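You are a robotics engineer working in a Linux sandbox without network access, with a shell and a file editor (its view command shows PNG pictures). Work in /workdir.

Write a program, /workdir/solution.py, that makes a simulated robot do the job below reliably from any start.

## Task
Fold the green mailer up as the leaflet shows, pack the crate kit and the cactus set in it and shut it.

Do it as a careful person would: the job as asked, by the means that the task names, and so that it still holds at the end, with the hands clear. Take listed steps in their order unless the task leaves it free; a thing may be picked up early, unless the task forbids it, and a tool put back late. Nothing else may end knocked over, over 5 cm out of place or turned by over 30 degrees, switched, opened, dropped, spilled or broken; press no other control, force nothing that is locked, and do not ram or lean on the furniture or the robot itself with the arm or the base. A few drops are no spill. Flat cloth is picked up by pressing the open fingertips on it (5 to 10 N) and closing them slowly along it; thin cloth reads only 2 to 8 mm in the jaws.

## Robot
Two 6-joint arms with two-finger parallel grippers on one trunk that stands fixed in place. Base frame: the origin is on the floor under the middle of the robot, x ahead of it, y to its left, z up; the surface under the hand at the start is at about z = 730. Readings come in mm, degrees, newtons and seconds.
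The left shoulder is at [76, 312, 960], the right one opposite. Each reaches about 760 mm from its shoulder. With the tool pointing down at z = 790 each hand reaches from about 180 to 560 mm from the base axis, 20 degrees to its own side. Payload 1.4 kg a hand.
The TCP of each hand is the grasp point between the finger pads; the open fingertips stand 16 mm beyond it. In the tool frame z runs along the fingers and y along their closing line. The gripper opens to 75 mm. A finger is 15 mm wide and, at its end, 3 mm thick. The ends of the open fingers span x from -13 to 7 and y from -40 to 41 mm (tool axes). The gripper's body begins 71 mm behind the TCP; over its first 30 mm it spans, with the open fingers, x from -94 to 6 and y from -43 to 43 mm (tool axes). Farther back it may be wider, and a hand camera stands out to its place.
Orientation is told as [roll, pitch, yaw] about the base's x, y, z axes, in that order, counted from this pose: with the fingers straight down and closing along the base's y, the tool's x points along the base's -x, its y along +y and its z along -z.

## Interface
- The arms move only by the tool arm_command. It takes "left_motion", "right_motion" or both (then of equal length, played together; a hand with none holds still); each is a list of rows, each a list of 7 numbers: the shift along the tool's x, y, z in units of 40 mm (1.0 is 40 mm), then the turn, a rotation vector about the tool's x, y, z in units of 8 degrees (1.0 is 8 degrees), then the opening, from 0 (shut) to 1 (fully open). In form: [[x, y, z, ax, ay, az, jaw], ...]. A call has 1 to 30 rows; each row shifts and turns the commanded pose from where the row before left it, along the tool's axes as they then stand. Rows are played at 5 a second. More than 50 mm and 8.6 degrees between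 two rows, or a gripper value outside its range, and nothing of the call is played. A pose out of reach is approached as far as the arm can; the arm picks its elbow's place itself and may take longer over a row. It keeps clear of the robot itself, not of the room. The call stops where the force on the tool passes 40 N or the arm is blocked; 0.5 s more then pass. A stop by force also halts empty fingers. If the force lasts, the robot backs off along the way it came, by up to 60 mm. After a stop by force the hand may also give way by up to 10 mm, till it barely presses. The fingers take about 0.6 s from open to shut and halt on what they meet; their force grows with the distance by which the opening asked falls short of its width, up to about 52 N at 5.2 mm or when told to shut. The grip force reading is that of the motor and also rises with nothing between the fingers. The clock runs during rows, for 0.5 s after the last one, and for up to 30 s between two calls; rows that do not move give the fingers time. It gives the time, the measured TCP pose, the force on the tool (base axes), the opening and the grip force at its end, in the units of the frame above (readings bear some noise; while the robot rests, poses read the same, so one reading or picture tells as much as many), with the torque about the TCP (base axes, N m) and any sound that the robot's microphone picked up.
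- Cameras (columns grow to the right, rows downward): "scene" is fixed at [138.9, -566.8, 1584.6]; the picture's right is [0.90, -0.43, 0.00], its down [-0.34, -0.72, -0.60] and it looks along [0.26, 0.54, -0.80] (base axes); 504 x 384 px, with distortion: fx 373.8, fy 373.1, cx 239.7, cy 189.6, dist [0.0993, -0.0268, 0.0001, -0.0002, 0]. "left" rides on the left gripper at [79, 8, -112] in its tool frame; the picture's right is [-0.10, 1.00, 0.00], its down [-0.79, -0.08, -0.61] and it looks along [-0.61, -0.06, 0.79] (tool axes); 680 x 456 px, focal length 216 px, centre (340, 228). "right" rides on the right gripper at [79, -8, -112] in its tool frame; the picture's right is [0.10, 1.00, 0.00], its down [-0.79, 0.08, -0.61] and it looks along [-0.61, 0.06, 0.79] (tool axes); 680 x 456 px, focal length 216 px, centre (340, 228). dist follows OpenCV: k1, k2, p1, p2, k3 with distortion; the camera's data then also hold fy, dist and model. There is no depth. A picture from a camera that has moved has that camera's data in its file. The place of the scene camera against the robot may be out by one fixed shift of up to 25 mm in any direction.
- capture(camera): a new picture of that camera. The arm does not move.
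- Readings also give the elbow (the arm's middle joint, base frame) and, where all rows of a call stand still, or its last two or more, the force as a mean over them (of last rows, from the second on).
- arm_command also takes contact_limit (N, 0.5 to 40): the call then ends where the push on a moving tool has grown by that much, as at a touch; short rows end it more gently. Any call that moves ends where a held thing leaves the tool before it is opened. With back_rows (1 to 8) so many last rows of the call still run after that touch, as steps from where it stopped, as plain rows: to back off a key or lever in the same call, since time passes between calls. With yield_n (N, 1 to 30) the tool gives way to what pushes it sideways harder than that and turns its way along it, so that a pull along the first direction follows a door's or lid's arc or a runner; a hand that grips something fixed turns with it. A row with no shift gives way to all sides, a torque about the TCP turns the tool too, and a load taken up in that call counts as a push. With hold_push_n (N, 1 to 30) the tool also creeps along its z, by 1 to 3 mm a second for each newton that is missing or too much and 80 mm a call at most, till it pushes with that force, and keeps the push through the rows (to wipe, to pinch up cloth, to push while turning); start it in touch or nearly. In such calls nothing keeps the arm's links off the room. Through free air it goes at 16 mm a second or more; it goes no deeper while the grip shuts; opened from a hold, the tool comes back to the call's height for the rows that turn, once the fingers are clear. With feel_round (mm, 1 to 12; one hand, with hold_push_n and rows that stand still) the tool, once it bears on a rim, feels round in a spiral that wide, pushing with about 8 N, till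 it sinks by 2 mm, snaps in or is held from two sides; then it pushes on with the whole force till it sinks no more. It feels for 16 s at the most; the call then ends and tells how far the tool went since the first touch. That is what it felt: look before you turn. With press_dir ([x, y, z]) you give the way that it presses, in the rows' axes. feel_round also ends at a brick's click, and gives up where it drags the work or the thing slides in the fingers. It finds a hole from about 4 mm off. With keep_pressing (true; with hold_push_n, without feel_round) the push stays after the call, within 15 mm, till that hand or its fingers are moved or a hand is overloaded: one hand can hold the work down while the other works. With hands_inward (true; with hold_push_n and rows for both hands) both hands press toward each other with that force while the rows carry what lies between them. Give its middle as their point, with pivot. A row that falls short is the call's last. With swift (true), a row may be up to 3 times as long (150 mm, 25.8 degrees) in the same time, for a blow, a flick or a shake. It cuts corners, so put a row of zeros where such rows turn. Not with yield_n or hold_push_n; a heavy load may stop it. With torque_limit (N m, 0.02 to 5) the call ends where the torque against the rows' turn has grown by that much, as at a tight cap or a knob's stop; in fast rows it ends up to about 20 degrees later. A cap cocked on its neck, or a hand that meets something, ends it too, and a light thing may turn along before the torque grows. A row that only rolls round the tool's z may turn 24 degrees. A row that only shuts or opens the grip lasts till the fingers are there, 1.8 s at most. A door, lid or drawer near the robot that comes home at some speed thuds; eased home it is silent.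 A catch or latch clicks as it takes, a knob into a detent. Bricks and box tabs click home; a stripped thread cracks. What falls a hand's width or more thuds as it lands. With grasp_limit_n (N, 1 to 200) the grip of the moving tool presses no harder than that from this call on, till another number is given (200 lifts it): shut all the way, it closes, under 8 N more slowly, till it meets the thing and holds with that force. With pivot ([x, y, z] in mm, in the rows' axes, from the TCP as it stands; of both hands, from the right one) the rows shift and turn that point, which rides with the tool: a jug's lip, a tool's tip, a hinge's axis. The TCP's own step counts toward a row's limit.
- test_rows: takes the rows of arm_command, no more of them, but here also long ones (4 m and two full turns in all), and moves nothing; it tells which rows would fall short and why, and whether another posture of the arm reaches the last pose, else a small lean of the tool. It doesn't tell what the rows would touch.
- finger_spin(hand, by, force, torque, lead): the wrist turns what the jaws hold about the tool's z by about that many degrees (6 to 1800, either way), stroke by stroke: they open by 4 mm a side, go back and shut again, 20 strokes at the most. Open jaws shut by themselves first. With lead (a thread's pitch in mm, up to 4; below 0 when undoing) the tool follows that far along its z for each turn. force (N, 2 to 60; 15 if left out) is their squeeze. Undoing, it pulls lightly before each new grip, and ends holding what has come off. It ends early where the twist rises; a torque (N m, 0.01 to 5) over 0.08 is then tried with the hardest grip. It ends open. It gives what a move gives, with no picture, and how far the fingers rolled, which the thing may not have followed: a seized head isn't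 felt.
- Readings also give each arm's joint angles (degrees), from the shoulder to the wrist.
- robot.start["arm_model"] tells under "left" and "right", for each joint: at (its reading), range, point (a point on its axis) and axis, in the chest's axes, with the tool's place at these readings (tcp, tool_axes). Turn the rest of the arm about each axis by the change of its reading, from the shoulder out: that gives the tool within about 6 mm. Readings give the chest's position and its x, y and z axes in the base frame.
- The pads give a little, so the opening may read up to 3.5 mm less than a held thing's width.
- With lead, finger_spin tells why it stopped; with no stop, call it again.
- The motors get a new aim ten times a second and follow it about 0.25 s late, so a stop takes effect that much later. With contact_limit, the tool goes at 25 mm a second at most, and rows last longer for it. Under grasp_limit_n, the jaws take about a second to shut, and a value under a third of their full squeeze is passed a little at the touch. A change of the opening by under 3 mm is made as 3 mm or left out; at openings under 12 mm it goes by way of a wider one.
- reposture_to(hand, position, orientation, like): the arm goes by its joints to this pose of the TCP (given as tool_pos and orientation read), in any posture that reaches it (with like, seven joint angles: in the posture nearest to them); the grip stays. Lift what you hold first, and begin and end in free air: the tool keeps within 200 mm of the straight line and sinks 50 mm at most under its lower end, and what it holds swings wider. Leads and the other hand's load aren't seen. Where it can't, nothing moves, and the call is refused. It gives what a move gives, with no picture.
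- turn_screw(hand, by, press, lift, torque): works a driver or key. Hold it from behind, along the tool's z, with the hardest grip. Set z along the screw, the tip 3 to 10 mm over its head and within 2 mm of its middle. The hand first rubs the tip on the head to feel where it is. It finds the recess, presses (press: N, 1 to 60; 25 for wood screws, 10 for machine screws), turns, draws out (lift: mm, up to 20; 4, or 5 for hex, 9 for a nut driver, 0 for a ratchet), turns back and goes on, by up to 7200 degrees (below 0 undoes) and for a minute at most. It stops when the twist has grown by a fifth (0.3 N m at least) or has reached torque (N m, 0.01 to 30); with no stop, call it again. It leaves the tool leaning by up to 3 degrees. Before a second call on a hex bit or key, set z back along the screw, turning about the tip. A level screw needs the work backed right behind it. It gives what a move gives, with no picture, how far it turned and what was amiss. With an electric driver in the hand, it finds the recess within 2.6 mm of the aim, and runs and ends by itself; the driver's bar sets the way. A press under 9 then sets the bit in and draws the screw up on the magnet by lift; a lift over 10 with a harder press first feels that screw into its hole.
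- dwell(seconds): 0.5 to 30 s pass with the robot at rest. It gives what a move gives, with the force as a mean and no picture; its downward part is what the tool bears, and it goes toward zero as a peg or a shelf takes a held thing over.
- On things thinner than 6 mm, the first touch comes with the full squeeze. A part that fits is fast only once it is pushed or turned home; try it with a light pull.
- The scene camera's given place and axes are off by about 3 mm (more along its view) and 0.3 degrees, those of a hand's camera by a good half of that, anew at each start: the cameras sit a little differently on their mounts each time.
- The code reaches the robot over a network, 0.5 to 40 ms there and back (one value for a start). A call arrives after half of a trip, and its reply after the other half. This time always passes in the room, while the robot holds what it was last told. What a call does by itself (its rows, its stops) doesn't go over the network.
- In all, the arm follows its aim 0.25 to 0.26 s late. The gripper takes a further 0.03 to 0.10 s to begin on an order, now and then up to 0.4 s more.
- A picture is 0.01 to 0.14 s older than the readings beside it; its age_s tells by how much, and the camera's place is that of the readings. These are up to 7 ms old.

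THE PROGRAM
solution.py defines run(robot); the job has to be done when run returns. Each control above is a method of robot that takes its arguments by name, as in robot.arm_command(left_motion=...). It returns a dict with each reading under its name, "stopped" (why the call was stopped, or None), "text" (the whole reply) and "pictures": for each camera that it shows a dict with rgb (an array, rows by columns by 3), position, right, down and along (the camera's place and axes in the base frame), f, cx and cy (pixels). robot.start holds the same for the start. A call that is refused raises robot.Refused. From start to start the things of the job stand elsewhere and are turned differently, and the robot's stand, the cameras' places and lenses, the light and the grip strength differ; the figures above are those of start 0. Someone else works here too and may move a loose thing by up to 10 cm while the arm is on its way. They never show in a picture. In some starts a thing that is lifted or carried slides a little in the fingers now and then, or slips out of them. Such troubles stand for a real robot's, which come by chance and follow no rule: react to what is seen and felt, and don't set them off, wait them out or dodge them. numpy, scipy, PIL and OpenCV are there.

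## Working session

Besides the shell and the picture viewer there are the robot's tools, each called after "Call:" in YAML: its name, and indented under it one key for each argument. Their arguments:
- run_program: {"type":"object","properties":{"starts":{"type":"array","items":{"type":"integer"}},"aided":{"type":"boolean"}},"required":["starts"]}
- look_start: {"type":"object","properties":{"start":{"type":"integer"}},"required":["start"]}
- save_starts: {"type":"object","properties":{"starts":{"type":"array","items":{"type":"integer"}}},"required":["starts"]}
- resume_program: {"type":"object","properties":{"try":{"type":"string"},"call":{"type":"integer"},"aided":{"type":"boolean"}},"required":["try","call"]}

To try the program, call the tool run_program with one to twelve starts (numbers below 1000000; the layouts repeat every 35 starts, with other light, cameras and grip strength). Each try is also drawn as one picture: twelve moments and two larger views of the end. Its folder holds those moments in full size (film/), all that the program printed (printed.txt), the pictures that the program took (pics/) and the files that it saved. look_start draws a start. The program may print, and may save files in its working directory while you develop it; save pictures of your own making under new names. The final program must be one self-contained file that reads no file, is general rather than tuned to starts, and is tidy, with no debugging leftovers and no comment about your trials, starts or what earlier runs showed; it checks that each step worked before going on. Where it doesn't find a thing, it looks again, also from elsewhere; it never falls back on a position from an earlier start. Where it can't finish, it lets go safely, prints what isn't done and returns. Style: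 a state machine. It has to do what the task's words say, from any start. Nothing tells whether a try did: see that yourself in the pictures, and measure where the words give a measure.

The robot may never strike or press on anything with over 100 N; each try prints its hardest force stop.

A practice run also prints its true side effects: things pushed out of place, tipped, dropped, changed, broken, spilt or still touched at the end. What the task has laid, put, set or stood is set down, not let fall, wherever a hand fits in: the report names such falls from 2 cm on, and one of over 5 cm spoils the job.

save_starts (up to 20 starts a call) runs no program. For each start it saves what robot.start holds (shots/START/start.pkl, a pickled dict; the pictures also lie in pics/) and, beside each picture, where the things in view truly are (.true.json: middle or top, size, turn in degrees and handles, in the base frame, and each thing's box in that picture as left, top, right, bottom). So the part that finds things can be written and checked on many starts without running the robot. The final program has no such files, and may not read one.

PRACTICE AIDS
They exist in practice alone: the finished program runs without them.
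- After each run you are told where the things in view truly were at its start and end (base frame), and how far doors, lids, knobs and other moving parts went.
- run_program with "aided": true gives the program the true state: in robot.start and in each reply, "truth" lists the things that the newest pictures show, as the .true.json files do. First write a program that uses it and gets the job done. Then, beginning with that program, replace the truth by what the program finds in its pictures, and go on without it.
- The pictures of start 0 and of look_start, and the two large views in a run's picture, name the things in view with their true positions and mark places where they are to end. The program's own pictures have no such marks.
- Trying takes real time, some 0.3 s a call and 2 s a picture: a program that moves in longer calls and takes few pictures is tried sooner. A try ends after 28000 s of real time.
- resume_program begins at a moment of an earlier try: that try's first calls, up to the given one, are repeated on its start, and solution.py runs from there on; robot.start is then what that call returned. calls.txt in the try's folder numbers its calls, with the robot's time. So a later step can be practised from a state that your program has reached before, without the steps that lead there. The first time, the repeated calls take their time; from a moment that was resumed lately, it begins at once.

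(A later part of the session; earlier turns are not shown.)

```bash
cd /workdir && ls && ls src && cat b.sh && wc -l src/*.py && cat src/x7.py && cat src/dev.py
```

```text
__pycache__
b.sh
build.sh
crop.py
d.sh
dry.py
ed.py
film.py
l.sh
old
pics
runs
shots
show.py
side.py
solution.py
src
src_082
src_083
src_087
src_089
start0
t.sh
tmp
a_core.py
b_view.py
c_model.py
c_pack.py
d_cal.py
dev.py
dry_dev.py
e_hand.py
f_job.py
g_1.py
g_2.py
g_3.py
g_4.py
g_5.py
g_6.py
g_7.py
x.py
x1.py
x2.py
x3.py
x4.py
x5.py
x6.py
x7.py
#!/bin/bash
cd /workdir/src; cat a_core.py b_view.py c_model.py c_pack.py d_cal.py e_hand.py f_job.py g_*.py dev.py ${1:-x.py} > ../solution.py 2>/dev/null; cd ..; python3 -m py_compile solution.py
   409 src/a_core.py
    99 src/b_view.py
   262 src/c_model.py
   103 src/c_pack.py
    57 src/d_cal.py
    98 src/dev.py
    37 src/dry_dev.py
   145 src/e_hand.py
   121 src/f_job.py
   131 src/g_1.py
   121 src/g_2.py
    62 src/g_3.py
   133 src/g_4.py
   178 src/g_5.py
   178 src/g_6.py
   118 src/g_7.py
     3 src/x.py
    33 src/x1.py
    17 src/x2.py
    27 src/x3.py
     7 src/x4.py
    12 src/x5.py
    30 src/x6.py
    19 src/x7.py
  2400 total
@guard
def run(robot):
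    j=load('090_start221/ck_s19.pkl',robot);j.rig.still=True
    n=int(os.getcwd().split('runs/')[-1][:3]) if 'runs/' in os.getcwd() else 0
    bias={96:-6,97:0}.get(n,0);log('bias',bias)
    w=j.rig.wait;j.rig.wait=lambda s:w(min(s,3))
    R={"lid": (0, 94), "tuck": (20, 98)}
    if n>=97:
        hand=j.right
        def pressing(lid, gap, press, **how):
            spot = hand.on("lid", 0, TUCK_V - 34, 2, {"lid": lid})[0]
            return hand.to(spot, turn(EX, 12) @ lean(0, 32, 90), gap, (0, 0, -press), 1, **how)
        hand.go(*hand.travel(vec(0,45,170),turn(EX, 12) @ lean(0, 32, 90),0,170))
        hand.go(*[hand.to(hand.on("lid",0,TUCK_V-15,3,{"lid":l})[0],push=(0,0,-p),speed=8) for l,p in((21,0),(35,2),(50,3),(65,4),(80,5),(90,6))]);w(15);rep('spoilt',hand)
        hand.go(*hand.rise(170), hand.to(vec(150, -10, 170)));hand.park();j.box.angle.update(lid=55,tuck=60);j.survey(R)
    hv=j.hover
    def hover(*a): hv(*a);j.box.place[0]+=bias
    j.hover=hover
    j.shut_lid();j.survey(R)


# ======================= dev helpers
import pickle, time, os, json
np.set_printoptions(precision=1,suppress=True,linewidth=200)
LOGF=None;DRY=False;JOB=None
def log(*a):
    global LOGF
    if DRY: return
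    if LOGF is None: LOGF=open('log.txt','a')
    print(*[f'{x:.2f}' if isinstance(x,float) else x for x in a],file=LOGF,flush=True)
SHORT={'front wall':('F','front'),'back wall':('B','back'),'lid':('lid','lid'),'tuck flap':('tuck','tuck')}
for s_,c_ in(('left','L'),('right','R')):
    SHORT.update({s_+' '+a:(c_+b,s_+' '+c) for a,b,c in(('front ear','fe','front ear'),('back ear','be','back ear'),('outer wall','o','outer'),('wall top','t','top'),('inner wall','i','inner'),('lid wing','w','wing'))})
class Spy:
    def __init__(s,robot,n=0):
        s.robot=robot;s.n=n;s.start=robot.start;s.Refused=robot.Refused;s.truth={};s.told={};s.last='';s.fresh={};s.t=0;s.take(robot.start)
    def take(s,r):
        s.t=r.get('t',s.t)
        if r.get('truth'):
            s.fresh={t['name']:t for t in r['truth']};s.truth.update(s.fresh)
    def __getattr__(s,k):
        f=getattr(s.robot,k)
        def g(**kw):
            old=s.fresh;r=f(**kw);s.n+=1;s.take(r)
            if k=='capture' and s.last=='capture': s.fresh={**old,**s.fresh}
            s.last=k
            if k=='arm_command':
                ex=[l[:150] for l in r['text'].split('\n') if not l.startswith(('left_','right_','chest','t:')) and 'joints allow' not in l and 'stops so far' not in l]
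                if ex: log('   #',s.n,ex)
            return r
        return g
    def now(s): return {v[1]:s.truth['green mailer '+k]['now'] for k,v in SHORT.items() if 'green mailer '+k in s.truth}
    def angles(s):
        o=' '.join(f"{v[0]}={s.fresh['green mailer '+k]['now']:.0f}" for k,v in SHORT.items() if 'green mailer '+k in s.fresh and abs(s.fresh['green mailer '+k]['now']-s.told.get(k,0))>1.5)
        s.told.update({k:s.fresh['green mailer '+k]['now'] for k,v in SHORT.items() if v[0]+'=' in o})
        m=s.fresh.get('green mailer')
        return o+(f" |{m['centre'][0]:.0f},{m['centre'][1]:.0f},{m['yaw']:.0f}"+(f" tilt {m['tilt']}" if m['tilt'] else '') if m else '')
def reg():
    import sys,types
    m=types.ModuleType('sol');m.__dict__.update(globals());sys.modules['sol']=m
    for v in list(globals().values()):
        if isinstance(v,type) and v.__module__==__name__: v.__module__='sol'
def save(name,job,tag=''):
    if DRY: return
    reg();r=job.rig.robot;job.rig.robot=None;m=job.mishaps;job.mishaps=None;v=job.views;job.views=[]
    pickle.dump((job,r.n),open(f'ck_{name}.pkl','wb'));job.rig.robot=r;job.mishaps=m;job.views=v
    if r.t>2300: raise SystemError('too long')
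    log('CK',name,tag,'call',r.n,'t',int(r.t),time.strftime('%H:%M'),'cpu',int(time.process_time()))
def load(path,robot):
    global JOB
    reg();JOB,n=pickle.load(open('/workdir/runs/'+path,'rb'))
    JOB.rig.robot=Spy(robot,n);JOB.mishaps=(Trouble,robot.Refused);return JOB
def new(robot):
    global JOB
    JOB=Job(Spy(robot));return JOB
def note(*a,views=None,job=None,quiet=False,ranges=()):
    if DRY: return
    spy=JOB.rig.robot;t=spy.now()
    if views:
        b=JOB.box;reg()
        pickle.dump(([{k:x for k,x in v.__dict__.items() if k not in('green','mix','arm','shade')} for v in views],b.place,b.angle,t),open(f'ob_{spy.n:03d}.pkl','wb'))
    if quiet: return
    if job:
        b=job.box;fr=[v for k,v in SHORT.items() if 'green mailer '+k in spy.fresh]
        log(spy.n,*a,b.place,' '.join(f'{v[0]}~{b.angle[v[1]]:.0f}' for v in SHORT.values() if v[1] in ranges or v in fr and abs(b.angle[v[1]]-t[v[1]])>4),'::',spy.angles())
    else: log(spy.n,*a)
def rep(tag,*hs,finger=0):
    if DRY: return
    f=lambda x:'('+','.join(f'{v:.0f}' for v in x)+')'
    log(JOB.rig.robot.n,tag,*[f"{h.side[0]}:{f(h.where(finger))} e{f(h.flip*(h.box.R.T@(h.arm.pose()[0]-h.arm.aim()[0])))} F{f(h.flip*(h.box.R.T@h.arm.force))} g{h.arm.gap:.0f}" for h in hs],'::',JOB.rig.robot.angles())
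def mishap_note(e):
    import traceback
    if DRY: raise e
    log('MISHAP',str(e)[:150],[x.name for x in traceback.extract_tb(e.__traceback__)[1:] if x.name not in('go','move','send','plan')][-3:])
def cheat(job):
    if not DRY: job.box.angle.update(job.rig.robot.now())
def guard(f):
    def run(robot):
        try: f(robot)
        except Exception as e:
            if DRY: raise
            import traceback;log('EXC',repr(e)[:200],[f'{x.name}:{x.line[:50]}' for x in traceback.extract_tb(e.__traceback__)[1:] if x.name not in('go','move','send')][-3:])
    return run
def drift(job,tag=''):
    rig=job.rig;Q={s:[] for s in HANDS};A=rig.arm
    for sg in (1,-1):
        rig.send({s:[A[s].row_to(A[s].q_aim+sg*d) for d in (1.2,2.5,2.5,1.2,0,0)] for s in HANDS})
        for s in HANDS: Q[s].append(A[s].q.copy());A[s].way[:]=-sg
    f=lambda x:' '.join(f'{v:.2f}' for v in x)
    log('drift',tag,*[f"{s[0]}: {f(np.mean(Q[s],0)-A[s].q_aim)} half {f((Q[s][0]-Q[s][1])/2)}" for s in HANDS])
def auto(robot,*paths):
    """loads the checkpoint that fits the resumed moment"""
    reg();best=[]
    for p in paths:
        j,n=pickle.load(open('/workdir/runs/'+p,'rb'));r=j.rig.reply;s=robot.start
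        best.append((sum(np.abs(np.array(r[k+'_joint angles'])-s[k+'_joint angles']).sum() for k in HANDS)*10+abs(r['t']-s['t'])*.2,p))
    p=min(best)[1];log('LOAD',p,min(best)[0]);return load(p,robot)
```

```bash
cd /workdir && cat src/g_6*.py
```

```text
    def clamp(self, hand, name, spot, R, aside, thick, press):
        """Comes in from a place `aside`, shuts the fingers on the card and presses the mailer on the table."""
        hand.go(*hand.travel(spot + aside, R, 40, 90), free=True)
        self.rig.settle(hand.side, within=2)
        hand.go(hand.to(spot, speed=10), hand.to(gap=0, rows=6), hand.to(push=(0, 0, -press), rows=3), grasp_limit_n=200)
        rep("clamp", hand)
        self.holder = hand
        self.check_grip(hand, name, *thick)

    def side_grip(self, hand):
        """Place and tool axes for fingers on both faces of a side wall, and the room that they leave the arm;
        the hand leans forward, out of the tuck's way."""
        for pitch in np.arange(38 + np.clip(self.box.angle["lid"] - 5, 0, 9), 33, -1.5):
            spot, R = vec(79.5, -20 + 0.45 * (pitch - 38), 47), lean(pitch)
            room = min(hand.arm.reach(way.tip, way.R) for way in (hand.to(spot + OVER_SIDE, R), hand.to(spot)))
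            if room > -1:
                break
        return spot, R, room

    def hold_side(self, hand, press):
        spot, R, _ = self.side_grip(hand)
        self.clamp(hand, "side wall", spot, R, OVER_SIDE, (5, 14), press)
        return spot

    @staticmethod
    def leave_side(hand):
        hand.go(hand.to(gap=36, push=NO_PUSH, rows=4), hand.to(hand.where() + OVER_SIDE, speed=15))
        hand.park()

    def fold_on_lid(self, actor, name, u, v, R, away, pinches, seconds, backing, give):
        """Folds a flap of the standing lid: the front finger pushes it round, as hard as it takes, until the other
        finger is behind the lid; then the two pinch it on, to the angles and with the shares of that force in `pinches`,
        and hold it for some seconds. The hand that holds the mailer pushes back with the share `backing` of the force."""
        holder, panel = self.pair(actor.side)[1], PANELS[name]
        behind = actor.on("lid", 0, LID_V + 50)[0][1]

        def contact(angle, load=0.0, pull=0.0, shift=(0, 0, 0), **how):
            spot, inward = actor.on(name, u, v, np.interp(angle, (0, 90, 130), (6, 3, 1)), {name: angle})
            outward = actor.on(name, u, v, 0, {name: angle - 90})[1]
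            spot = spot - EY * give * np.interp(angle, (10, 35, 65, 105), (0, 1, 0.8, 0.1)) * (load > 0.9)
            gap = max(0.0, behind + np.interp(angle, (40, 100, 135), (0, 7, 0)) - spot[1])
            return actor.to(spot + shift, R, gap, load * inward + pull * outward, finger=-1, **how), spot, inward, outward

        def play(way):
            back = Way(push=vec(*(-backing * way.push[:2]), holder.arm.push[2]), rows=2)
            self.rig.move(**{actor.side: [way], holder.side: [back]})

        first = min(self.box.angle[name], 85)
        actor.go(*actor.rise(90), contact(first - 22, shift=away, joints=True)[0], contact(first - 22, speed=15)[0], free=True)
        self.rig.settle(actor.side, within=2)
        load, pull = 1.5, 0.0
        for angle in np.linspace(first + 8, 112, max(2, int((120 - first) / 14))):
            for _ in range(6):
                way, spot, inward, outward = contact(angle, load, pull, speed=6)
                play(way)
                lag = spot - actor.where(-1)
                load = np.clip(load + np.clip(0.25 * lag @ inward, -2, 2), 1, 14)
                pull = np.clip(pull + 0.2 * lag @ outward, -0.5 * load, 0.5 * load)
                if lag @ inward < 4:
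                    break
            self.box.angle[name] = angle
            rep("%.0f %.1fN %.1f" % (angle, load, pull), actor, holder, finger=-1)
            if lag @ inward > 10:
                break
        else:
            for angle, share in pinches:
                play(contact(angle, share * load, 2.0, speed=4)[0])
                rep("%.0f" % angle, actor, holder, finger=-1)
            self.rig.wait(seconds)
        self.box.angle[name] = 0.6 * angle
        for share, left in ((0.85, 0.2), (0.72, 0.2), (0.58, 0.05), (0.42, 0)):
            play(contact(share * angle, left * load, speed=6)[0])
        actor.go(contact(0.42 * angle, shift=away, speed=15)[0])

    def fold_tuck(self):
        actor, holder, box = self.right, self.left, self.box
        self.hover(holder, {"lid": (-15, 25), "tuck": (-15, 90)})
        R = turn(EX, box.angle["back"] + box.angle["lid"] - 90) @ lean(0, 66, 90)
        self.clamp(holder, "lid", holder.on("lid", 56, LID_V + 34, -CARD / 2)[0], R, -65 * R[:, 2], (0.8, 6), 5)
        self.fold_on_lid(actor, "tuck", -8, TUCK_V + 38, lean(6, 35, 90), vec(120, 0, 30), [(124, 0.7)], 3, 0.8, 0)
        actor.park(150)
        holder.go(holder.to(gap=30, push=NO_PUSH, rows=4), holder.back(65))
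        holder.park()

    def fold_wing(self, side):
        actor, holder = self.pair(side)
        name = side + " wing"
        self.hover(holder, {"lid": (-15, 25)})
        self.hold_side(holder, 7)
        self.hover(actor, {name: (-15, 120)})
        actor.go(actor.to(vec(190, 20, 110), lean(0, 66, 90), joints=True))
        self.fold_on_lid(actor, name, WING_U + 31, LID_V + 40, lean(0, 68, 90), vec(70, 0, 15),
                         [(128, 0.7), (143, 0.35), (156, 0.2)], 15, 0.3, 12)
        actor.park()
        self.leave_side(holder)

    def straddle(self, lid, tuck, least=0.0, shift=(0, 0, 0), **how):
        """A waypoint for the right hand astride the lid's top, one finger on the tuck and one behind the lid;
        it leans forward by `least` or more."""
        hand, angles = self.right, {"lid": lid, "tuck": tuck}
        front = hand.on("tuck", 0, TUCK_V + 38, np.interp(lid + tuck, (110, 160), (3, 0.5)), angles)[0]
        back, inward = hand.on("lid", 0, TUCK_V - 36, np.interp(tuck, (85, 105, 120), (20, 10, 0)), angles)
        span = back - front
        pitch = max(np.degrees(np.arctan2(span[2], span[1])), np.interp(lid, (0, 25), (6, 2)), least)
        gap = span @ inward / (vec(0, cos(pitch), sin(pitch)) @ inward)
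        return hand.to(front + shift, turn(EX, pitch) @ lean(0, 32, 90), min(OPEN, gap), finger=-1, **how)

    def bend_tuck(self):
        """Comes down astride the lid's top and bends the tuck in between the fingers; gives the lid's angle by then."""
        hand = self.right
        first, tuck = self.box.angle["lid"], self.box.angle["tuck"]
        hand.go(*hand.rise(150), self.straddle(first, tuck, shift=(110, 0, 25), joints=True),
                self.straddle(first, tuck, shift=(0, 0, 14), speed=15), free=True)
        self.rig.settle(hand.side, within=2)
        least, down = min(first + 5, 44), np.interp(first, (21, 28, 45), (-1, -0.55, 0)) * EZ
        hand.go(self.straddle(first + 2, tuck + 4, speed=5),
                *[self.straddle(max(lid, least), t, push=press * down, speed=5) for lid, t, press in ((9, 82, 2.5), (13, 100, 3.5), (17, 114, 3.5))])
        return least, down

    def leave_tuck(self, lid):
        """Lets the lid and the tuck spring back slowly, and takes the hand away."""
        hand = self.right
        hand.ease()
        hand.go(*[self.straddle(share * lid, tuck, speed=6) for share, tuck in ((0.75, 116), (0.6, 98), (0.55, 76))],
                self.straddle(0.55 * lid, 72, shift=(0, 0, 20), speed=8), self.straddle(0.55 * lid, 72, shift=(110, 0, 35), speed=20))
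        self.box.angle.update({"lid": 0.55 * lid, "tuck": 72})
        hand.park()

    def tip_lid(self):
        """Sets the stiff lid's crease: tips the lid by its top, with one finger flat behind it."""
        self.hover(self.right, {"tuck": (25, 90), "lid": (-15, 60)})
        least, down = self.bend_tuck()
        self.right.go(self.straddle(max(24, least), 121, 21, push=4 * down, speed=5))
        rep("bent", self.right, finger=-1)
        self.right.follow([self.straddle(36, 121, 33, push=(0, -0.5, -4), speed=6)], 5, 2)
        self.rig.wait(2)
        rep("36", self.right, finger=-1)
        self.leave_tuck(36)

    def shut_lid(self):
        """Brings the lid down with the tuck bent in, puts that behind the front wall and presses the lid home.
        If the lid hangs low from an earlier go, the other hand stands behind the mailer to keep it from sliding away."""
        hand, stop = self.right, self.left

        def pressing(lid, gap, press, **how):
            spot = hand.on("lid", 0, TUCK_V - 34, 2, {"lid": lid})[0]
            return hand.to(spot, turn(EX, 12) @ lean(0, 32, 90), gap, (0, 0, -press), 1, **how)

        backed = self.box.angle["lid"] > 30
        if backed:
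            stop.go(*stop.travel(vec(125, 72, 80), lean(-10, 50), 0, 80), stop.to(vec(10, 72, 48), speed=15), free=True)
            stop.go(stop.to(vec(10, 56, 46), speed=4))
            self.holder = stop
        self.hover(hand, {})
        least, down = self.bend_tuck()
        hand.follow([self.straddle(max(24, least), 121, push=3 * down, speed=5)], 5, 2)
        rep("bent", hand, stop, finger=-1)
        for lid, press, within, tries in ((36, 4, 5, 2), (46, 3.2, 5, 2), (56, 2.5, 4, 2), (70, 2.5, 2.5, 4)):
            push = press * (down if lid < 50 else -EZ) - 0.5 * EY
            off = hand.follow([self.straddle(max(lid, least), 121, push=push, speed=6)], within, tries)
            rep("%.0f" % lid, hand, finger=-1)
        if off > 7:
            hand.go(self.straddle(56, 121, speed=6))
            self.leave_tuck(55)
            raise Trouble("the lid does not come down")
        hand.go(pressing(70, 46, 5.5, speed=8), pressing(72, 66, 5.5, rows=2))
        rep("opened", hand, finger=1)
        hand.follow([pressing(lid, 66, 5.5, speed=4) for lid in (80, 92)], 4, 2)
        hand.go(pressing(92, 66, 8, rows=4))
        rep("home", hand, finger=1)
        self.rig.wait(25)
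        self.box.angle.update({"lid": 90, "tuck": 90, "left wing": 90, "right wing": 90})
        hand.go(hand.to(gap=OPEN, push=NO_PUSH, rows=2), *hand.rise(170), hand.to(vec(150, -10, 170)))
        hand.park()
        if backed:
            stop.go(stop.to(vec(10, 72, 48), speed=8), stop.to(vec(125, 72, 80), speed=15))
            stop.park(0)
```

```bash
cd /workdir && cat src/e_hand.py src/f_job.py src/g_7.py src/g_3.py
```

```text
# ---------------------------------------------------------------- a hand at work on the mailer
OPEN = 75.0
NO_PUSH = (0, 0, 0)


def lean(pitch=0.0, roll=0.0, spin=0.0):
    """Tool axes in a hand's own box axes: the body leans to the front by pitch and outward by roll;
    spin takes the camera from the front to the outside."""
    return turn(EY, roll) @ turn(EX, pitch) @ turn(EZ, spin) @ tool_frame(-EZ, -EY)


def heel(R):
    """How far a fingertip's lowest corner lies under its middle."""
    return 6.0 * abs(R[2, 0]) + 3.0 * abs(R[2, 1])


def bear(R, force):
    """A push on the table that leans a little the way the fingers point, which the wrist bears more stiffly."""
    return force * vec(0.4 * R[0, 2], 0.4 * R[1, 2], -1)


class Hand:
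    """Moves one arm in the mailer's axes, with u counted toward the arm's own side."""

    def __init__(self, rig, side, box):
        self.rig, self.side, self.box = rig, side, box
        self.arm = rig.arm[side]
        self.flip = vec(SIGN[side], 1, 1)
        self.R, self.gap = lean(), OPEN
        self.rest = vec(270, self.arm.sign * 380, 900)

    def to(self, spot=None, R=None, gap=None, push=None, finger=0, shut=False, **how):
        """A waypoint for the fingertips' middle, or for the outer (1) or inner (-1) finger's pad."""
        self.R = self.R if R is None else R
        self.gap = self.gap if gap is None else gap
        way = Way(jaw=0.0 if shut else None if gap is None else min(1.0, gap / OPEN), **how)
        if spot is not None:
            way.tip = self.box.at(*(self.flip * (spot + self.R[:, 1] * finger * self.gap / 2)))
            way.R = self.box.R @ (self.flip[:, None] * self.R * vec(1, self.flip[0], 1))
        if push is not None:
            way.push = np.r_[self.box.toward(*(self.flip * push)), -self.flip[0] * finger * self.gap / 2]
        return way

    def on(self, name, u, v, off=0.0, angles=()):
        """A point `off` mm outside a panel's outer face, and the way into that face; u, v as on the flat blank."""
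        R, p = Mailer((0, 0, 0), {**self.box.angle, **dict(angles)}).frames()[name]
        return self.flip * (R @ (self.flip * (u, v, -off)) + p - TABLE_Z * EZ), self.flip * R[:, 2]

    def go(self, *ways, **options):
        self.rig.go(self.side, *ways, **options)

    def where(self, finger=0):
        tip, R = self.arm.pose()
        return self.flip * self.box.local(tip - R[:, 1] * self.flip[0] * finger * self.arm.gap / 2)

    def axes(self):
        """The tool's true axes, in the hand's own box axes."""
        return self.flip[:, None] * (self.box.R.T @ self.arm.pose()[1]) * vec(1, self.flip[0], 1)

    def trace(self, ways, step=2):
        """Follows waypoints under load, leaning harder where the tool stays behind."""
        arm = self.arm
        for k in range(0, len(ways), step):
            self.go(*ways[k:k + step])
            most = np.degrees(vec(3.0, 3.0, 3.0, 1.2, 1.0, 0.4) / GAIN)
            arm.trim = np.clip(arm.trim + 0.6 * (arm.q_aim - arm.q), -most, most)

    def follow(self, ways, within=5.0, tries=3):
        """Goes from waypoint to waypoint under load, each till it is reached; tells how far off the last one it is."""
        for way in ways:
            for _ in range(tries):
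                self.trace([way])
                off = np.linalg.norm(self.arm.pose()[0] - way.tip)
                if off < within:
                    break
        return off

    def ease(self):
        """Stops pushing."""
        self.arm.trim = np.zeros(6)
        self.go(self.to(push=NO_PUSH, rows=2))

    def rise(self, height):
        """Stops pushing and goes up to this height, if it is lower: straight up, as far as the arm reaches."""
        self.arm.trim = np.zeros(6)
        tip, R = self.arm.aim()
        top, inward = vec(*tip[:2], max(tip[2], TABLE_Z + height)), unit((self.arm.points[0] - tip) * (1, 1, 0))
        tops = (top + nearer * inward for nearer in range(0, 61, 15))
        top = next((p for p in tops if self.arm.margin(self.arm.solve(p, R, self.arm.q_aim)) > 1), top)
        return [Way(push=NO_PUSH, rows=2 if self.arm.push.any() else 1), Way(top, speed=15)]

    def back(self, distance):
        """A waypoint straight back along the fingers from where the hand is aimed."""
        tip, R = self.arm.aim()
        return Way(tip - distance * R[:, 2], speed=15)

    def travel(self, spot, R, gap, height, finger=0):
        """Waypoints up to a height, across, and to a place in free air."""
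        over = self.to(vec(spot[0], spot[1], max(height, spot[2])), R, gap, finger=finger)
        over.joints = np.linalg.norm(over.tip - self.arm.aim()[0]) > 150
        return self.rise(height) + [over, self.to(spot, finger=finger, speed=15)]

    def press(self, u, v, R, gap, force, height=40):
        """Presses the card on the table."""
        w = CARD + heel(R)
        self.go(*self.travel(vec(u, v, w + 12), R, gap, height), self.to(vec(u, v, w), speed=5),
                self.to(push=bear(R, force), rows=3))

    def parked(self):
        return np.linalg.norm(self.arm.aim()[0] - self.rest) < 30

    def park(self, height=120):
        if not self.parked():
            self.go(*self.rise(height), Way(self.rest, DOWN, joints=True), free=True, grasp_limit_n=200)
            self.rig.anchor(self.side)

    def peel(self, crease, way, length, R, top, press, ahead):
        """Raises a flat flap: one finger stands by its crease, the other pinches its edge, and the hand rolls.
        The hand presses down with `press` newtons and toward the crease with `ahead`."""
        way, inset = vec(*way, 0), 9.0
        axis, span = np.cross(way, EZ), length + inset
        foot = 1 if R[:, 1] @ way > 0 else -1
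        pivot = vec(*crease, CARD + heel(R)) - inset * way
        level = turn(axis, -1 - np.degrees(CARD / span)) @ R
        push, stand = bear(R, press) - ahead * way, bear(R, press) - (ahead - 2) * way
        self.go(*self.travel(pivot + 6 * EZ, level, span + 6, 40, foot), free=True)
        self.rig.settle(self.side)
        self.go(self.to(pivot, finger=foot, speed=4), self.to(push=stand, finger=0.6 * foot, rows=3))
        self.go(self.to(pivot, gap=span, finger=foot, shut=True), self.to(push=push, finger=0.6 * foot, rows=6),
                grasp_limit_n=0.5 * press)
        rep("pinch %.1f" % self.rig.reply[self.side + "_grasp_force"], self, finger=foot)
        ways = []
        for angle in (1.5, 3, 4.5, 6, 9, *np.linspace(14, top, 5)):
            chord = vec(inset + length * cos(angle), length * sin(angle))
            rolled = turn(axis, np.degrees(np.arctan2(*chord[::-1]))) @ level
            ways.append(self.to(pivot + EZ * 2 * sin(angle), rolled, np.hypot(*chord), push, foot, shut=True, speed=10))
        self.go(*ways)
        rep("rolled", self, finger=foot)
        if self.arm.gap > span - 16:
            self.rig.wait(4)
        self.go(self.to(push=stand, finger=foot, gap=min(OPEN, span + 8)), self.to(rows=3), self.to(push=NO_PUSH, rows=3),
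                self.to(pivot + 45 * EZ, turn(axis, 0.5 * top) @ R, finger=foot, speed=15))
        self.go(self.to(), grasp_limit_n=200)


# ---------------------------------------------------------------- the job
# Calibration views: shift from the blank's middle (ahead, to the own side, up), then roll, pitch and spin.
VIEWS = [(0, 110, 110, 0, -20, -60), (-20, 40, 60, 15, -20, -20), (0, -30, 70, -20, -25, 20),
         (20, 20, 110, 0, -5, 60), (70, 60, 60, 25, -25, 50), (-50, 130, 50, -25, 0, 0), (40, 120, 130, 20, -35, -40)]
MIDDLE = (0, 60, 0)
WEIGHT, GYRATION = vec(0, 50, 0), 120.0  # where the flat blank's weight lies, and how widely it is spread
PUSHES = [(182, -51, 0, 1), (-182, 51, 0, -1), (75, 218, -1, 0), (-132, -72, 1, 0)]  # edges that turn it left, and the way to push
# Views in search of a pack: the hand's place (ahead, to its own side), pitch and opening, and the middle of what it searches.
SEARCHES = [(450, 230, -18, 1, (530, 170)), (560, 190, -35, 1, (640, 120)), (330, 230, -5, 0, (410, 170)), (520, 300, -25, 0, (600, 220))]
DEEP, SIDELONG = (28, 22), (42, 50)  # grips on the front wall: the fingertips' height, and the hand's lean
OVER_SIDE = vec(0, -24, 62)  # from where the hand comes down on a side wall
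# A state of the job: what it does, the creases that it moves, the test that it worked, how often it may be tried,
# and whether the standing mailer has to be in the middle for it.
State = namedtuple("State", "name action ranges worked tries at_home", defaults=(None, None, 4, True))


class Job:
    def __init__(self, robot):
        self.rig = Rig(robot)
        self.mishaps = (Trouble, robot.Refused)
        self.box = Mailer((420, 0, 0))
        self.packs, self.views = packs(), []
        self.edge = None  # the table surely reaches this near
        self.flat_place = self.home = None  # where both hands reach all of the flat blank, and of the standing mailer
        self.back_set, self.locked, self.packed = False, set(), []
        self.heard = 0  # clicks before the side now worked on was raised
        self.holder = None  # the hand that last held the mailer steady
        self.set_down = None  # while something is held aloft: the hand, and the waypoints that put it down
        self.left, self.right = (Hand(self.rig, side, self.box) for side in HANDS)

    def pair(self, side):
        """The hand on that side, and the other one."""
        return (self.left, self.right) if side == "left" else (self.right, self.left)

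    def find(self):
        homes = {hand.side: [Way(hand.rest, DOWN, jaw=0, joints=True)] for hand in (self.left, self.right)}
        self.rig.move(**homes, free=True)
        self.rig.scene_mend = None
        view = self.rig.look("scene")
        self.box.search([view], 250, 180)
        share, first = self.box.fit([view]), Mailer(self.box.place)
        if share < LIKELY:
            self.look_around()
        self.calibrate(first.place if share > SURE else None)
        after = Mailer(first.place)
        still = after.fit([View("scene", self.rig.picture("scene"), self.rig.arm)])
        note("stayed", first.place, after.place, share, still)
        if share > LIKELY and (still < 0.7 * share or np.abs((after.place - first.place) * (1, 1, 3)).max() > 10):
            raise Trouble("the blank moved while it was measured")
        self.edge = self.box.place[0] - 120
        nearest = np.clip(self.box.at(*MIDDLE)[0] - 15, 345, 365)  # nor is it pushed far beyond where it lay
        self.flat_place = vec(np.clip(self.edge + 65, nearest, 405), 0, -90)
        self.home = vec(np.clip(self.edge + 45, 402, 415), 0, -90)

    def look_around(self):
        """Searches the whole table for the mailer with the hands' cameras."""
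        for hand in (self.left, self.right):
            hand.go(*hand.rise(170), Way(vec(400, 170 * hand.arm.sign, 930), from_rpy(0, -10, 0), joints=True), free=True)
            view, seen = self.rig.look(hand.side), Mailer((420, 0, 0), self.box.angle)
            hand.park()
            seen.search([view], 250, 180)
            if seen.fit([view]) > LIKELY:
                self.box.place = seen.place
                return
        raise Trouble("the mailer is not in sight")

    def calibrate(self, rough):
        shots, touches = [], []
        for arm in self.rig.arm.values():
            arm.cal = CAL_MEAN.copy()
        for hand in (self.left, self.right):
            arm, s = hand.arm, hand.arm.sign
            for dx, dy, dz, roll, pitch, spin in VIEWS:
                tip = np.maximum(self.box.at(0, 0, dz), (350, -999, 0)) + vec(dx, s * dy, 0)
                R = arm.reaching(tip, pitch, turn(EX, s * roll) @ turn(EZ, s * spin))
                if R is None:
                    continue
                hand.go(Way(tip, R, joints=True), free=True)
                view, seen = self.rig.look(hand.side), Mailer(self.box.place)
                seen.search([view], 60, 12)
                matches = lock_on(view, seen)
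                if matches:
                    shots.append((view, matches))
            self.box.place = calibrate(self.rig.arm, shots, touches, self.box.place, rough)
            if sum(view.arm is arm for view, _ in shots) < 4:
                raise Trouble("the %s camera's views of the blank do not agree" % hand.side)
            for ahead, aside, spin in ((0, 40, -25), (-10, 110, 30)):
                spot = self.card_near(np.maximum(self.box.at(0, 0, 0), (350, -999, 0)) + vec(ahead, s * aside, 0))
                R = arm.reaching(spot + 30 * EZ, 0, turn(EZ, s * spin))
                if R is None:
                    continue
                hand.go(Way(spot + 30 * EZ, R, joints=True), Way(spot - 10 * EZ, speed=8))
                touches.append((hand.side, arm.q.copy(), arm.way.copy(), TABLE_Z + CARD + heel(R) - 0.25 * arm.force[2]))
                hand.go(Way(spot + 30 * EZ))
            hand.park(60)
        self.box.place = calibrate(self.rig.arm, shots, touches, self.box.place, rough)
        view = self.rig.look("scene")
        R, p = view.R, view.p
        seen = Mailer(self.box.place)
        seen.search([view], 60, 6)
        seen.fit([view])
        view.p = p + self.box.at(0, 0, 0) - seen.at(0, 0, 0)
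        if lock_on(view, self.box, shift=15, tilt=1.5):
            self.rig.scene_mend = view.R @ R.T, view.p - p

    def card_near(self, point):
        """The nearest place that is well inside the flat blank."""
        u, v, _ = self.box.local(point)
        spots = [self.box.at(np.clip(u, -180, 180), np.clip(v, -25, 25), 0),
                 self.box.at(np.clip(u, -55, 55), np.clip(v, -80, 220), 0)]
        return min(spots, key=lambda p: np.linalg.norm(p - point))

    def observe(self, cameras, ranges=(), shift=10.0):
        """Takes pictures and finds the mailer's place and the creases named in `ranges`."""
        self.views = views = [self.rig.look(name) for name in cameras]
        note("before", views=views, job=self, quiet=True)
        share = self.box.locate(views, dict(ranges), shift, SURE if len(views) > 1 else LIKELY + 0.05)
        note("seen", "".join(c[0] for c in cameras), share, job=self, ranges=ranges)
        return share

    def shift_to(self, goal):
        """Slides the mailer to a place, unless it stands there: by its front wall or, once the tuck hangs over that, by a side."""
        def room(hand):
            hands = [Hand(self.rig, hand.side, Mailer(place)) for place in (self.box.place, goal)]
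            if by_side:
                return min(self.side_grip(there)[2] for there in hands)
            return min(hand.arm.reach(way.tip, way.R) for way in (self.wall_grip(there, 15) for there in hands))

        off, by_side = self.box.place - goal, self.box.angle["tuck"] > 30
        if abs(off[0] - 2) < 17 and abs(off[1]) < 18 and abs(wrap(off[2])) < 7:
            return
        self.left.park()
        self.right.park()
        hand = max((self.left, self.right), key=room)
        if by_side:
            spot = self.hold_side(hand, 0)
        else:
            self.take_wall(hand, 15)
        self.box.place = goal.copy()
        hand.go(hand.to(spot + EZ, speed=8) if by_side else self.wall_grip(hand, 15, 0, EZ, speed=8), free=True)
        self.rig.settle(hand.side, within=1.5)
        (self.leave_side if by_side else self.let_go)(hand)
        self.survey({})

    def survey(self, ranges):
        """With the hands away: finds the mailer and the creases named in `ranges`, from elsewhere if need be."""
        if self.observe(["left", "right", "scene"], ranges) < LIKELY:
            self.look_around()
            if self.observe(["left", "right", "scene"], ranges) < LIKELY:
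                raise Trouble("the mailer is not in sight")

    def stand_clear(self):
        """Sets down and lets go of whatever is held, and takes both hands away, the one that holds the mailer last."""
        def attempt(hand, move):
            try:
                move()
            except self.mishaps:
                self.rig.halt(hand.side)

        for side in HANDS:
            self.rig.halt(side)
        (carrier, ways), self.set_down = self.set_down or (None, ()), None
        if carrier and carrier.arm.gap > 0.8:
            attempt(carrier, lambda: carrier.go(*ways))
        for hand in sorted((self.left, self.right), key=lambda hand: hand is self.holder):
            if not hand.parked():
                attempt(hand, lambda: hand.go(Way(jaw=min(1.0, (hand.arm.gap + 32) / OPEN), rows=5)))
                for _ in range(3):
                    attempt(hand, lambda: hand.go(hand.back(28)))
                attempt(hand, lambda: hand.go(*hand.rise(130)))
                attempt(hand, lambda: hand.park(0))

    def states(self):
        def folded(name, least):
            return lambda: self.box.angle[name] > least

        walls, lid = {"back": (60, 95), "front": (60, 92)}, {"lid": (-15, 25)}
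        states = [State("find the blank", self.find), State("clear the way", self.clear_way),
                  State("slide the blank into place", lambda: self.bring(self.flat_place), {}),
                  State("fold the front wall", self.fold_front, {"front": (0, 105)}, folded("front", 72), 7),
                  State("fold the back wall", self.fold_back, {"back": (-5, 105), "front": (50, 95), "lid": (-10, 30)},
                        lambda: self.back_set and self.box.angle["back"] > 70)]
        for side, end in (("right", "back"), ("left", "back"), ("left", "front"), ("right", "front")):
            name = "%s %s ear" % (side, end)
            states.append(State("fold the " + name, partial(self.fold_ear, side, end), {**walls, name: (-70, 115)}, folded(name, 76)))
        for side in ("right", "left"):
            outer = {side + " outer": (0, 95), **walls}
            states.append(State("raise the %s side" % side, partial(self.raise_side, side), outer, folded(side + " outer", 22)))
            states.append(State("roll the %s side" % side, partial(self.roll_side, side),
                                outer, lambda side=side: side in self.locked))
        for pack in self.packs:
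            states.append(State("pack the " + pack.name, partial(self.stow, pack), {}, lambda pack=pack: pack in self.packed, 5, False))
        states.append(State("fold the tuck", self.fold_tuck, {"tuck": (-15, 90), **lid}, folded("tuck", 40)))
        for side in ("right", "left"):
            name = side + " wing"
            states.append(State("fold the " + name, partial(self.fold_wing, side), {name: (-15, 120), **lid}, folded(name, 84)))
        states.append(State("tip the lid", self.tip_lid, {"lid": (-5, 45), "tuck": (30, 95)}, folded("lid", 14)))
        return states + [State("shut the lid", self.shut_lid, {"lid": (0, 94), "tuck": (20, 98)}, folded("lid", 82))]

    def pass_through(self, state):
        """Acts, looks, and acts again until the state's work is seen to be done; gives what went wrong, or None."""
        trouble, lost = None, False
        for attempt in range(state.tries):
            try:
                if lost:
                    self.survey(state.ranges)
                    if state.worked and state.worked():
                        return None
                if state.at_home and self.box.angle["back"] > 70 and self.box.angle["lid"] < 18:
                    self.shift_to(self.home)
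                if state.ranges is not None and len(self.locked) < 2:
                    self.keep_clear()
                state.action()
                if state.worked is None:
                    return None
                self.survey({k: span for k, span in state.ranges.items() if k.split()[0] not in self.locked or "wing" in k})
                if state.worked():
                    return None
                trouble, lost = "the card does not stay folded", False
            except self.mishaps as mishap:
                trouble, lost = str(mishap), state.ranges is not None
                mishap_note(mishap)
                self.stand_clear()
            save("r%d" % self.rig.robot.n, self, "RETRY " + trouble)
        return trouble

    def work(self, first=0, last=99):
        states = self.states()
        for number, state in list(enumerate(states))[first:last]:
            save("s%d" % number, self, state.name)
            trouble = self.pass_through(state)
            if trouble:
                print("Not done: %s (%s)." % ("; ".join(s.name for s in states[number:]), trouble))
                log("GAVE UP")
                return
        save("end", self, "END")
        print("The mailer is packed and shut.")

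    def let_go(self, hand):
        hand.go(hand.to(push=NO_PUSH, rows=2), hand.to(gap=44, rows=3), hand.back(55))
        self.box.angle["front"] = min(self.box.angle["front"], 89.5 if self.locked else 80)
        hand.park(100)

    def lid_grip(self, hand, wall, lift=0.0, tip=0.0, **how):
        """A waypoint for fingers on both faces of the standing lid, with the back wall at this angle."""
        spot = hand.on("lid", 25, LID_V + 84, -CARD / 2, {"back": wall})[0]
        return hand.to(spot + lift * EZ, turn(EX, wall + tip + self.box.angle["lid"] - 90) @ lean(0, 42, 90), **how)

    def hold_lid(self, hand, wall=86):
        """Takes the standing lid from above and stands the back wall nearly upright on the table."""
        R = turn(EX, 6) @ lean(0, 42, 90)
        spot = hand.on("lid", 25, LID_V + 84, -CARD / 2)[0] + 8 * EY
        hand.go(*hand.travel(spot - 85 * R[:, 2], R, OPEN, 200), hand.to(spot, speed=15), free=True)
        hand.go(self.lid_grip(hand, wall, speed=8), hand.to(gap=0, rows=6), hand.to(push=(0, 0, -4), rows=3), grasp_limit_n=200)
        self.holder, self.box.angle["back"] = hand, wall
        rep("lid", hand)
        self.check_grip(hand, "lid")

    def leave_lid(self, hand):
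        R = turn(EX, 6) @ lean(0, 42, 90)
        hand.go(hand.to(push=NO_PUSH, rows=2), hand.to(gap=OPEN, rows=3), hand.to(hand.where() - 85 * R[:, 2] + 8 * EY, R, speed=15))
        hand.park()

    def fold_ear(self, side, end):
        actor, holder = self.pair(side)
        name = "%s %s ear" % (side, end)
        if end == "back":
            self.hold_lid(holder)
        else:
            self.hold_wall(holder, 38)
        self.hover(actor, {"back": (65, 95)})
        self.push_ear(actor, name)
        actor.park()
        (self.leave_lid if end == "back" else self.let_go)(holder)

    def push_ear(self, hand, name):
        """Pushes an ear round its crease with the shut fingers, and holds it until the crease has set."""
        back = "back" in name
        top = 157 if back else 149

        def contact(angle, load=0.0, shift=(0, 0, 0), **how):
            spot, inward = hand.on(name, EAR_U + 34, 60 if back else -67, 5, {name: angle})
            R = turn(EZ, np.interp(angle, (0, 90, 150), (10, -25, -46))) @ lean(0, 52) if back else lean(0, 44, 90)
            spot[2] = 16 if back else 19
            return hand.to(spot + shift, R, 0, load * inward, **how)

        first = self.box.angle[name] - 25
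        away = vec(55, 5, 30) if back else vec(20, -5, 55)
        hand.go(*hand.rise(70), contact(first, shift=away, speed=20), contact(first, speed=12))
        for t in (*np.arange(first + 35, top - 10, 25), top):
            if hand.follow([contact(t, 1.5, speed=8)], 6, 2) > 12:
                break
        else:
            self.rig.wait(12)
        rep("%.0f" % t, hand)
        self.box.angle[name] = 0.6 * t
        hand.ease()
        hand.go(*[contact(a, speed=10) for a in np.linspace(t - 25, min(t - 30, 70), 3)],
                contact(min(t - 30, 70), shift=(40, 0, 35), speed=15))
```

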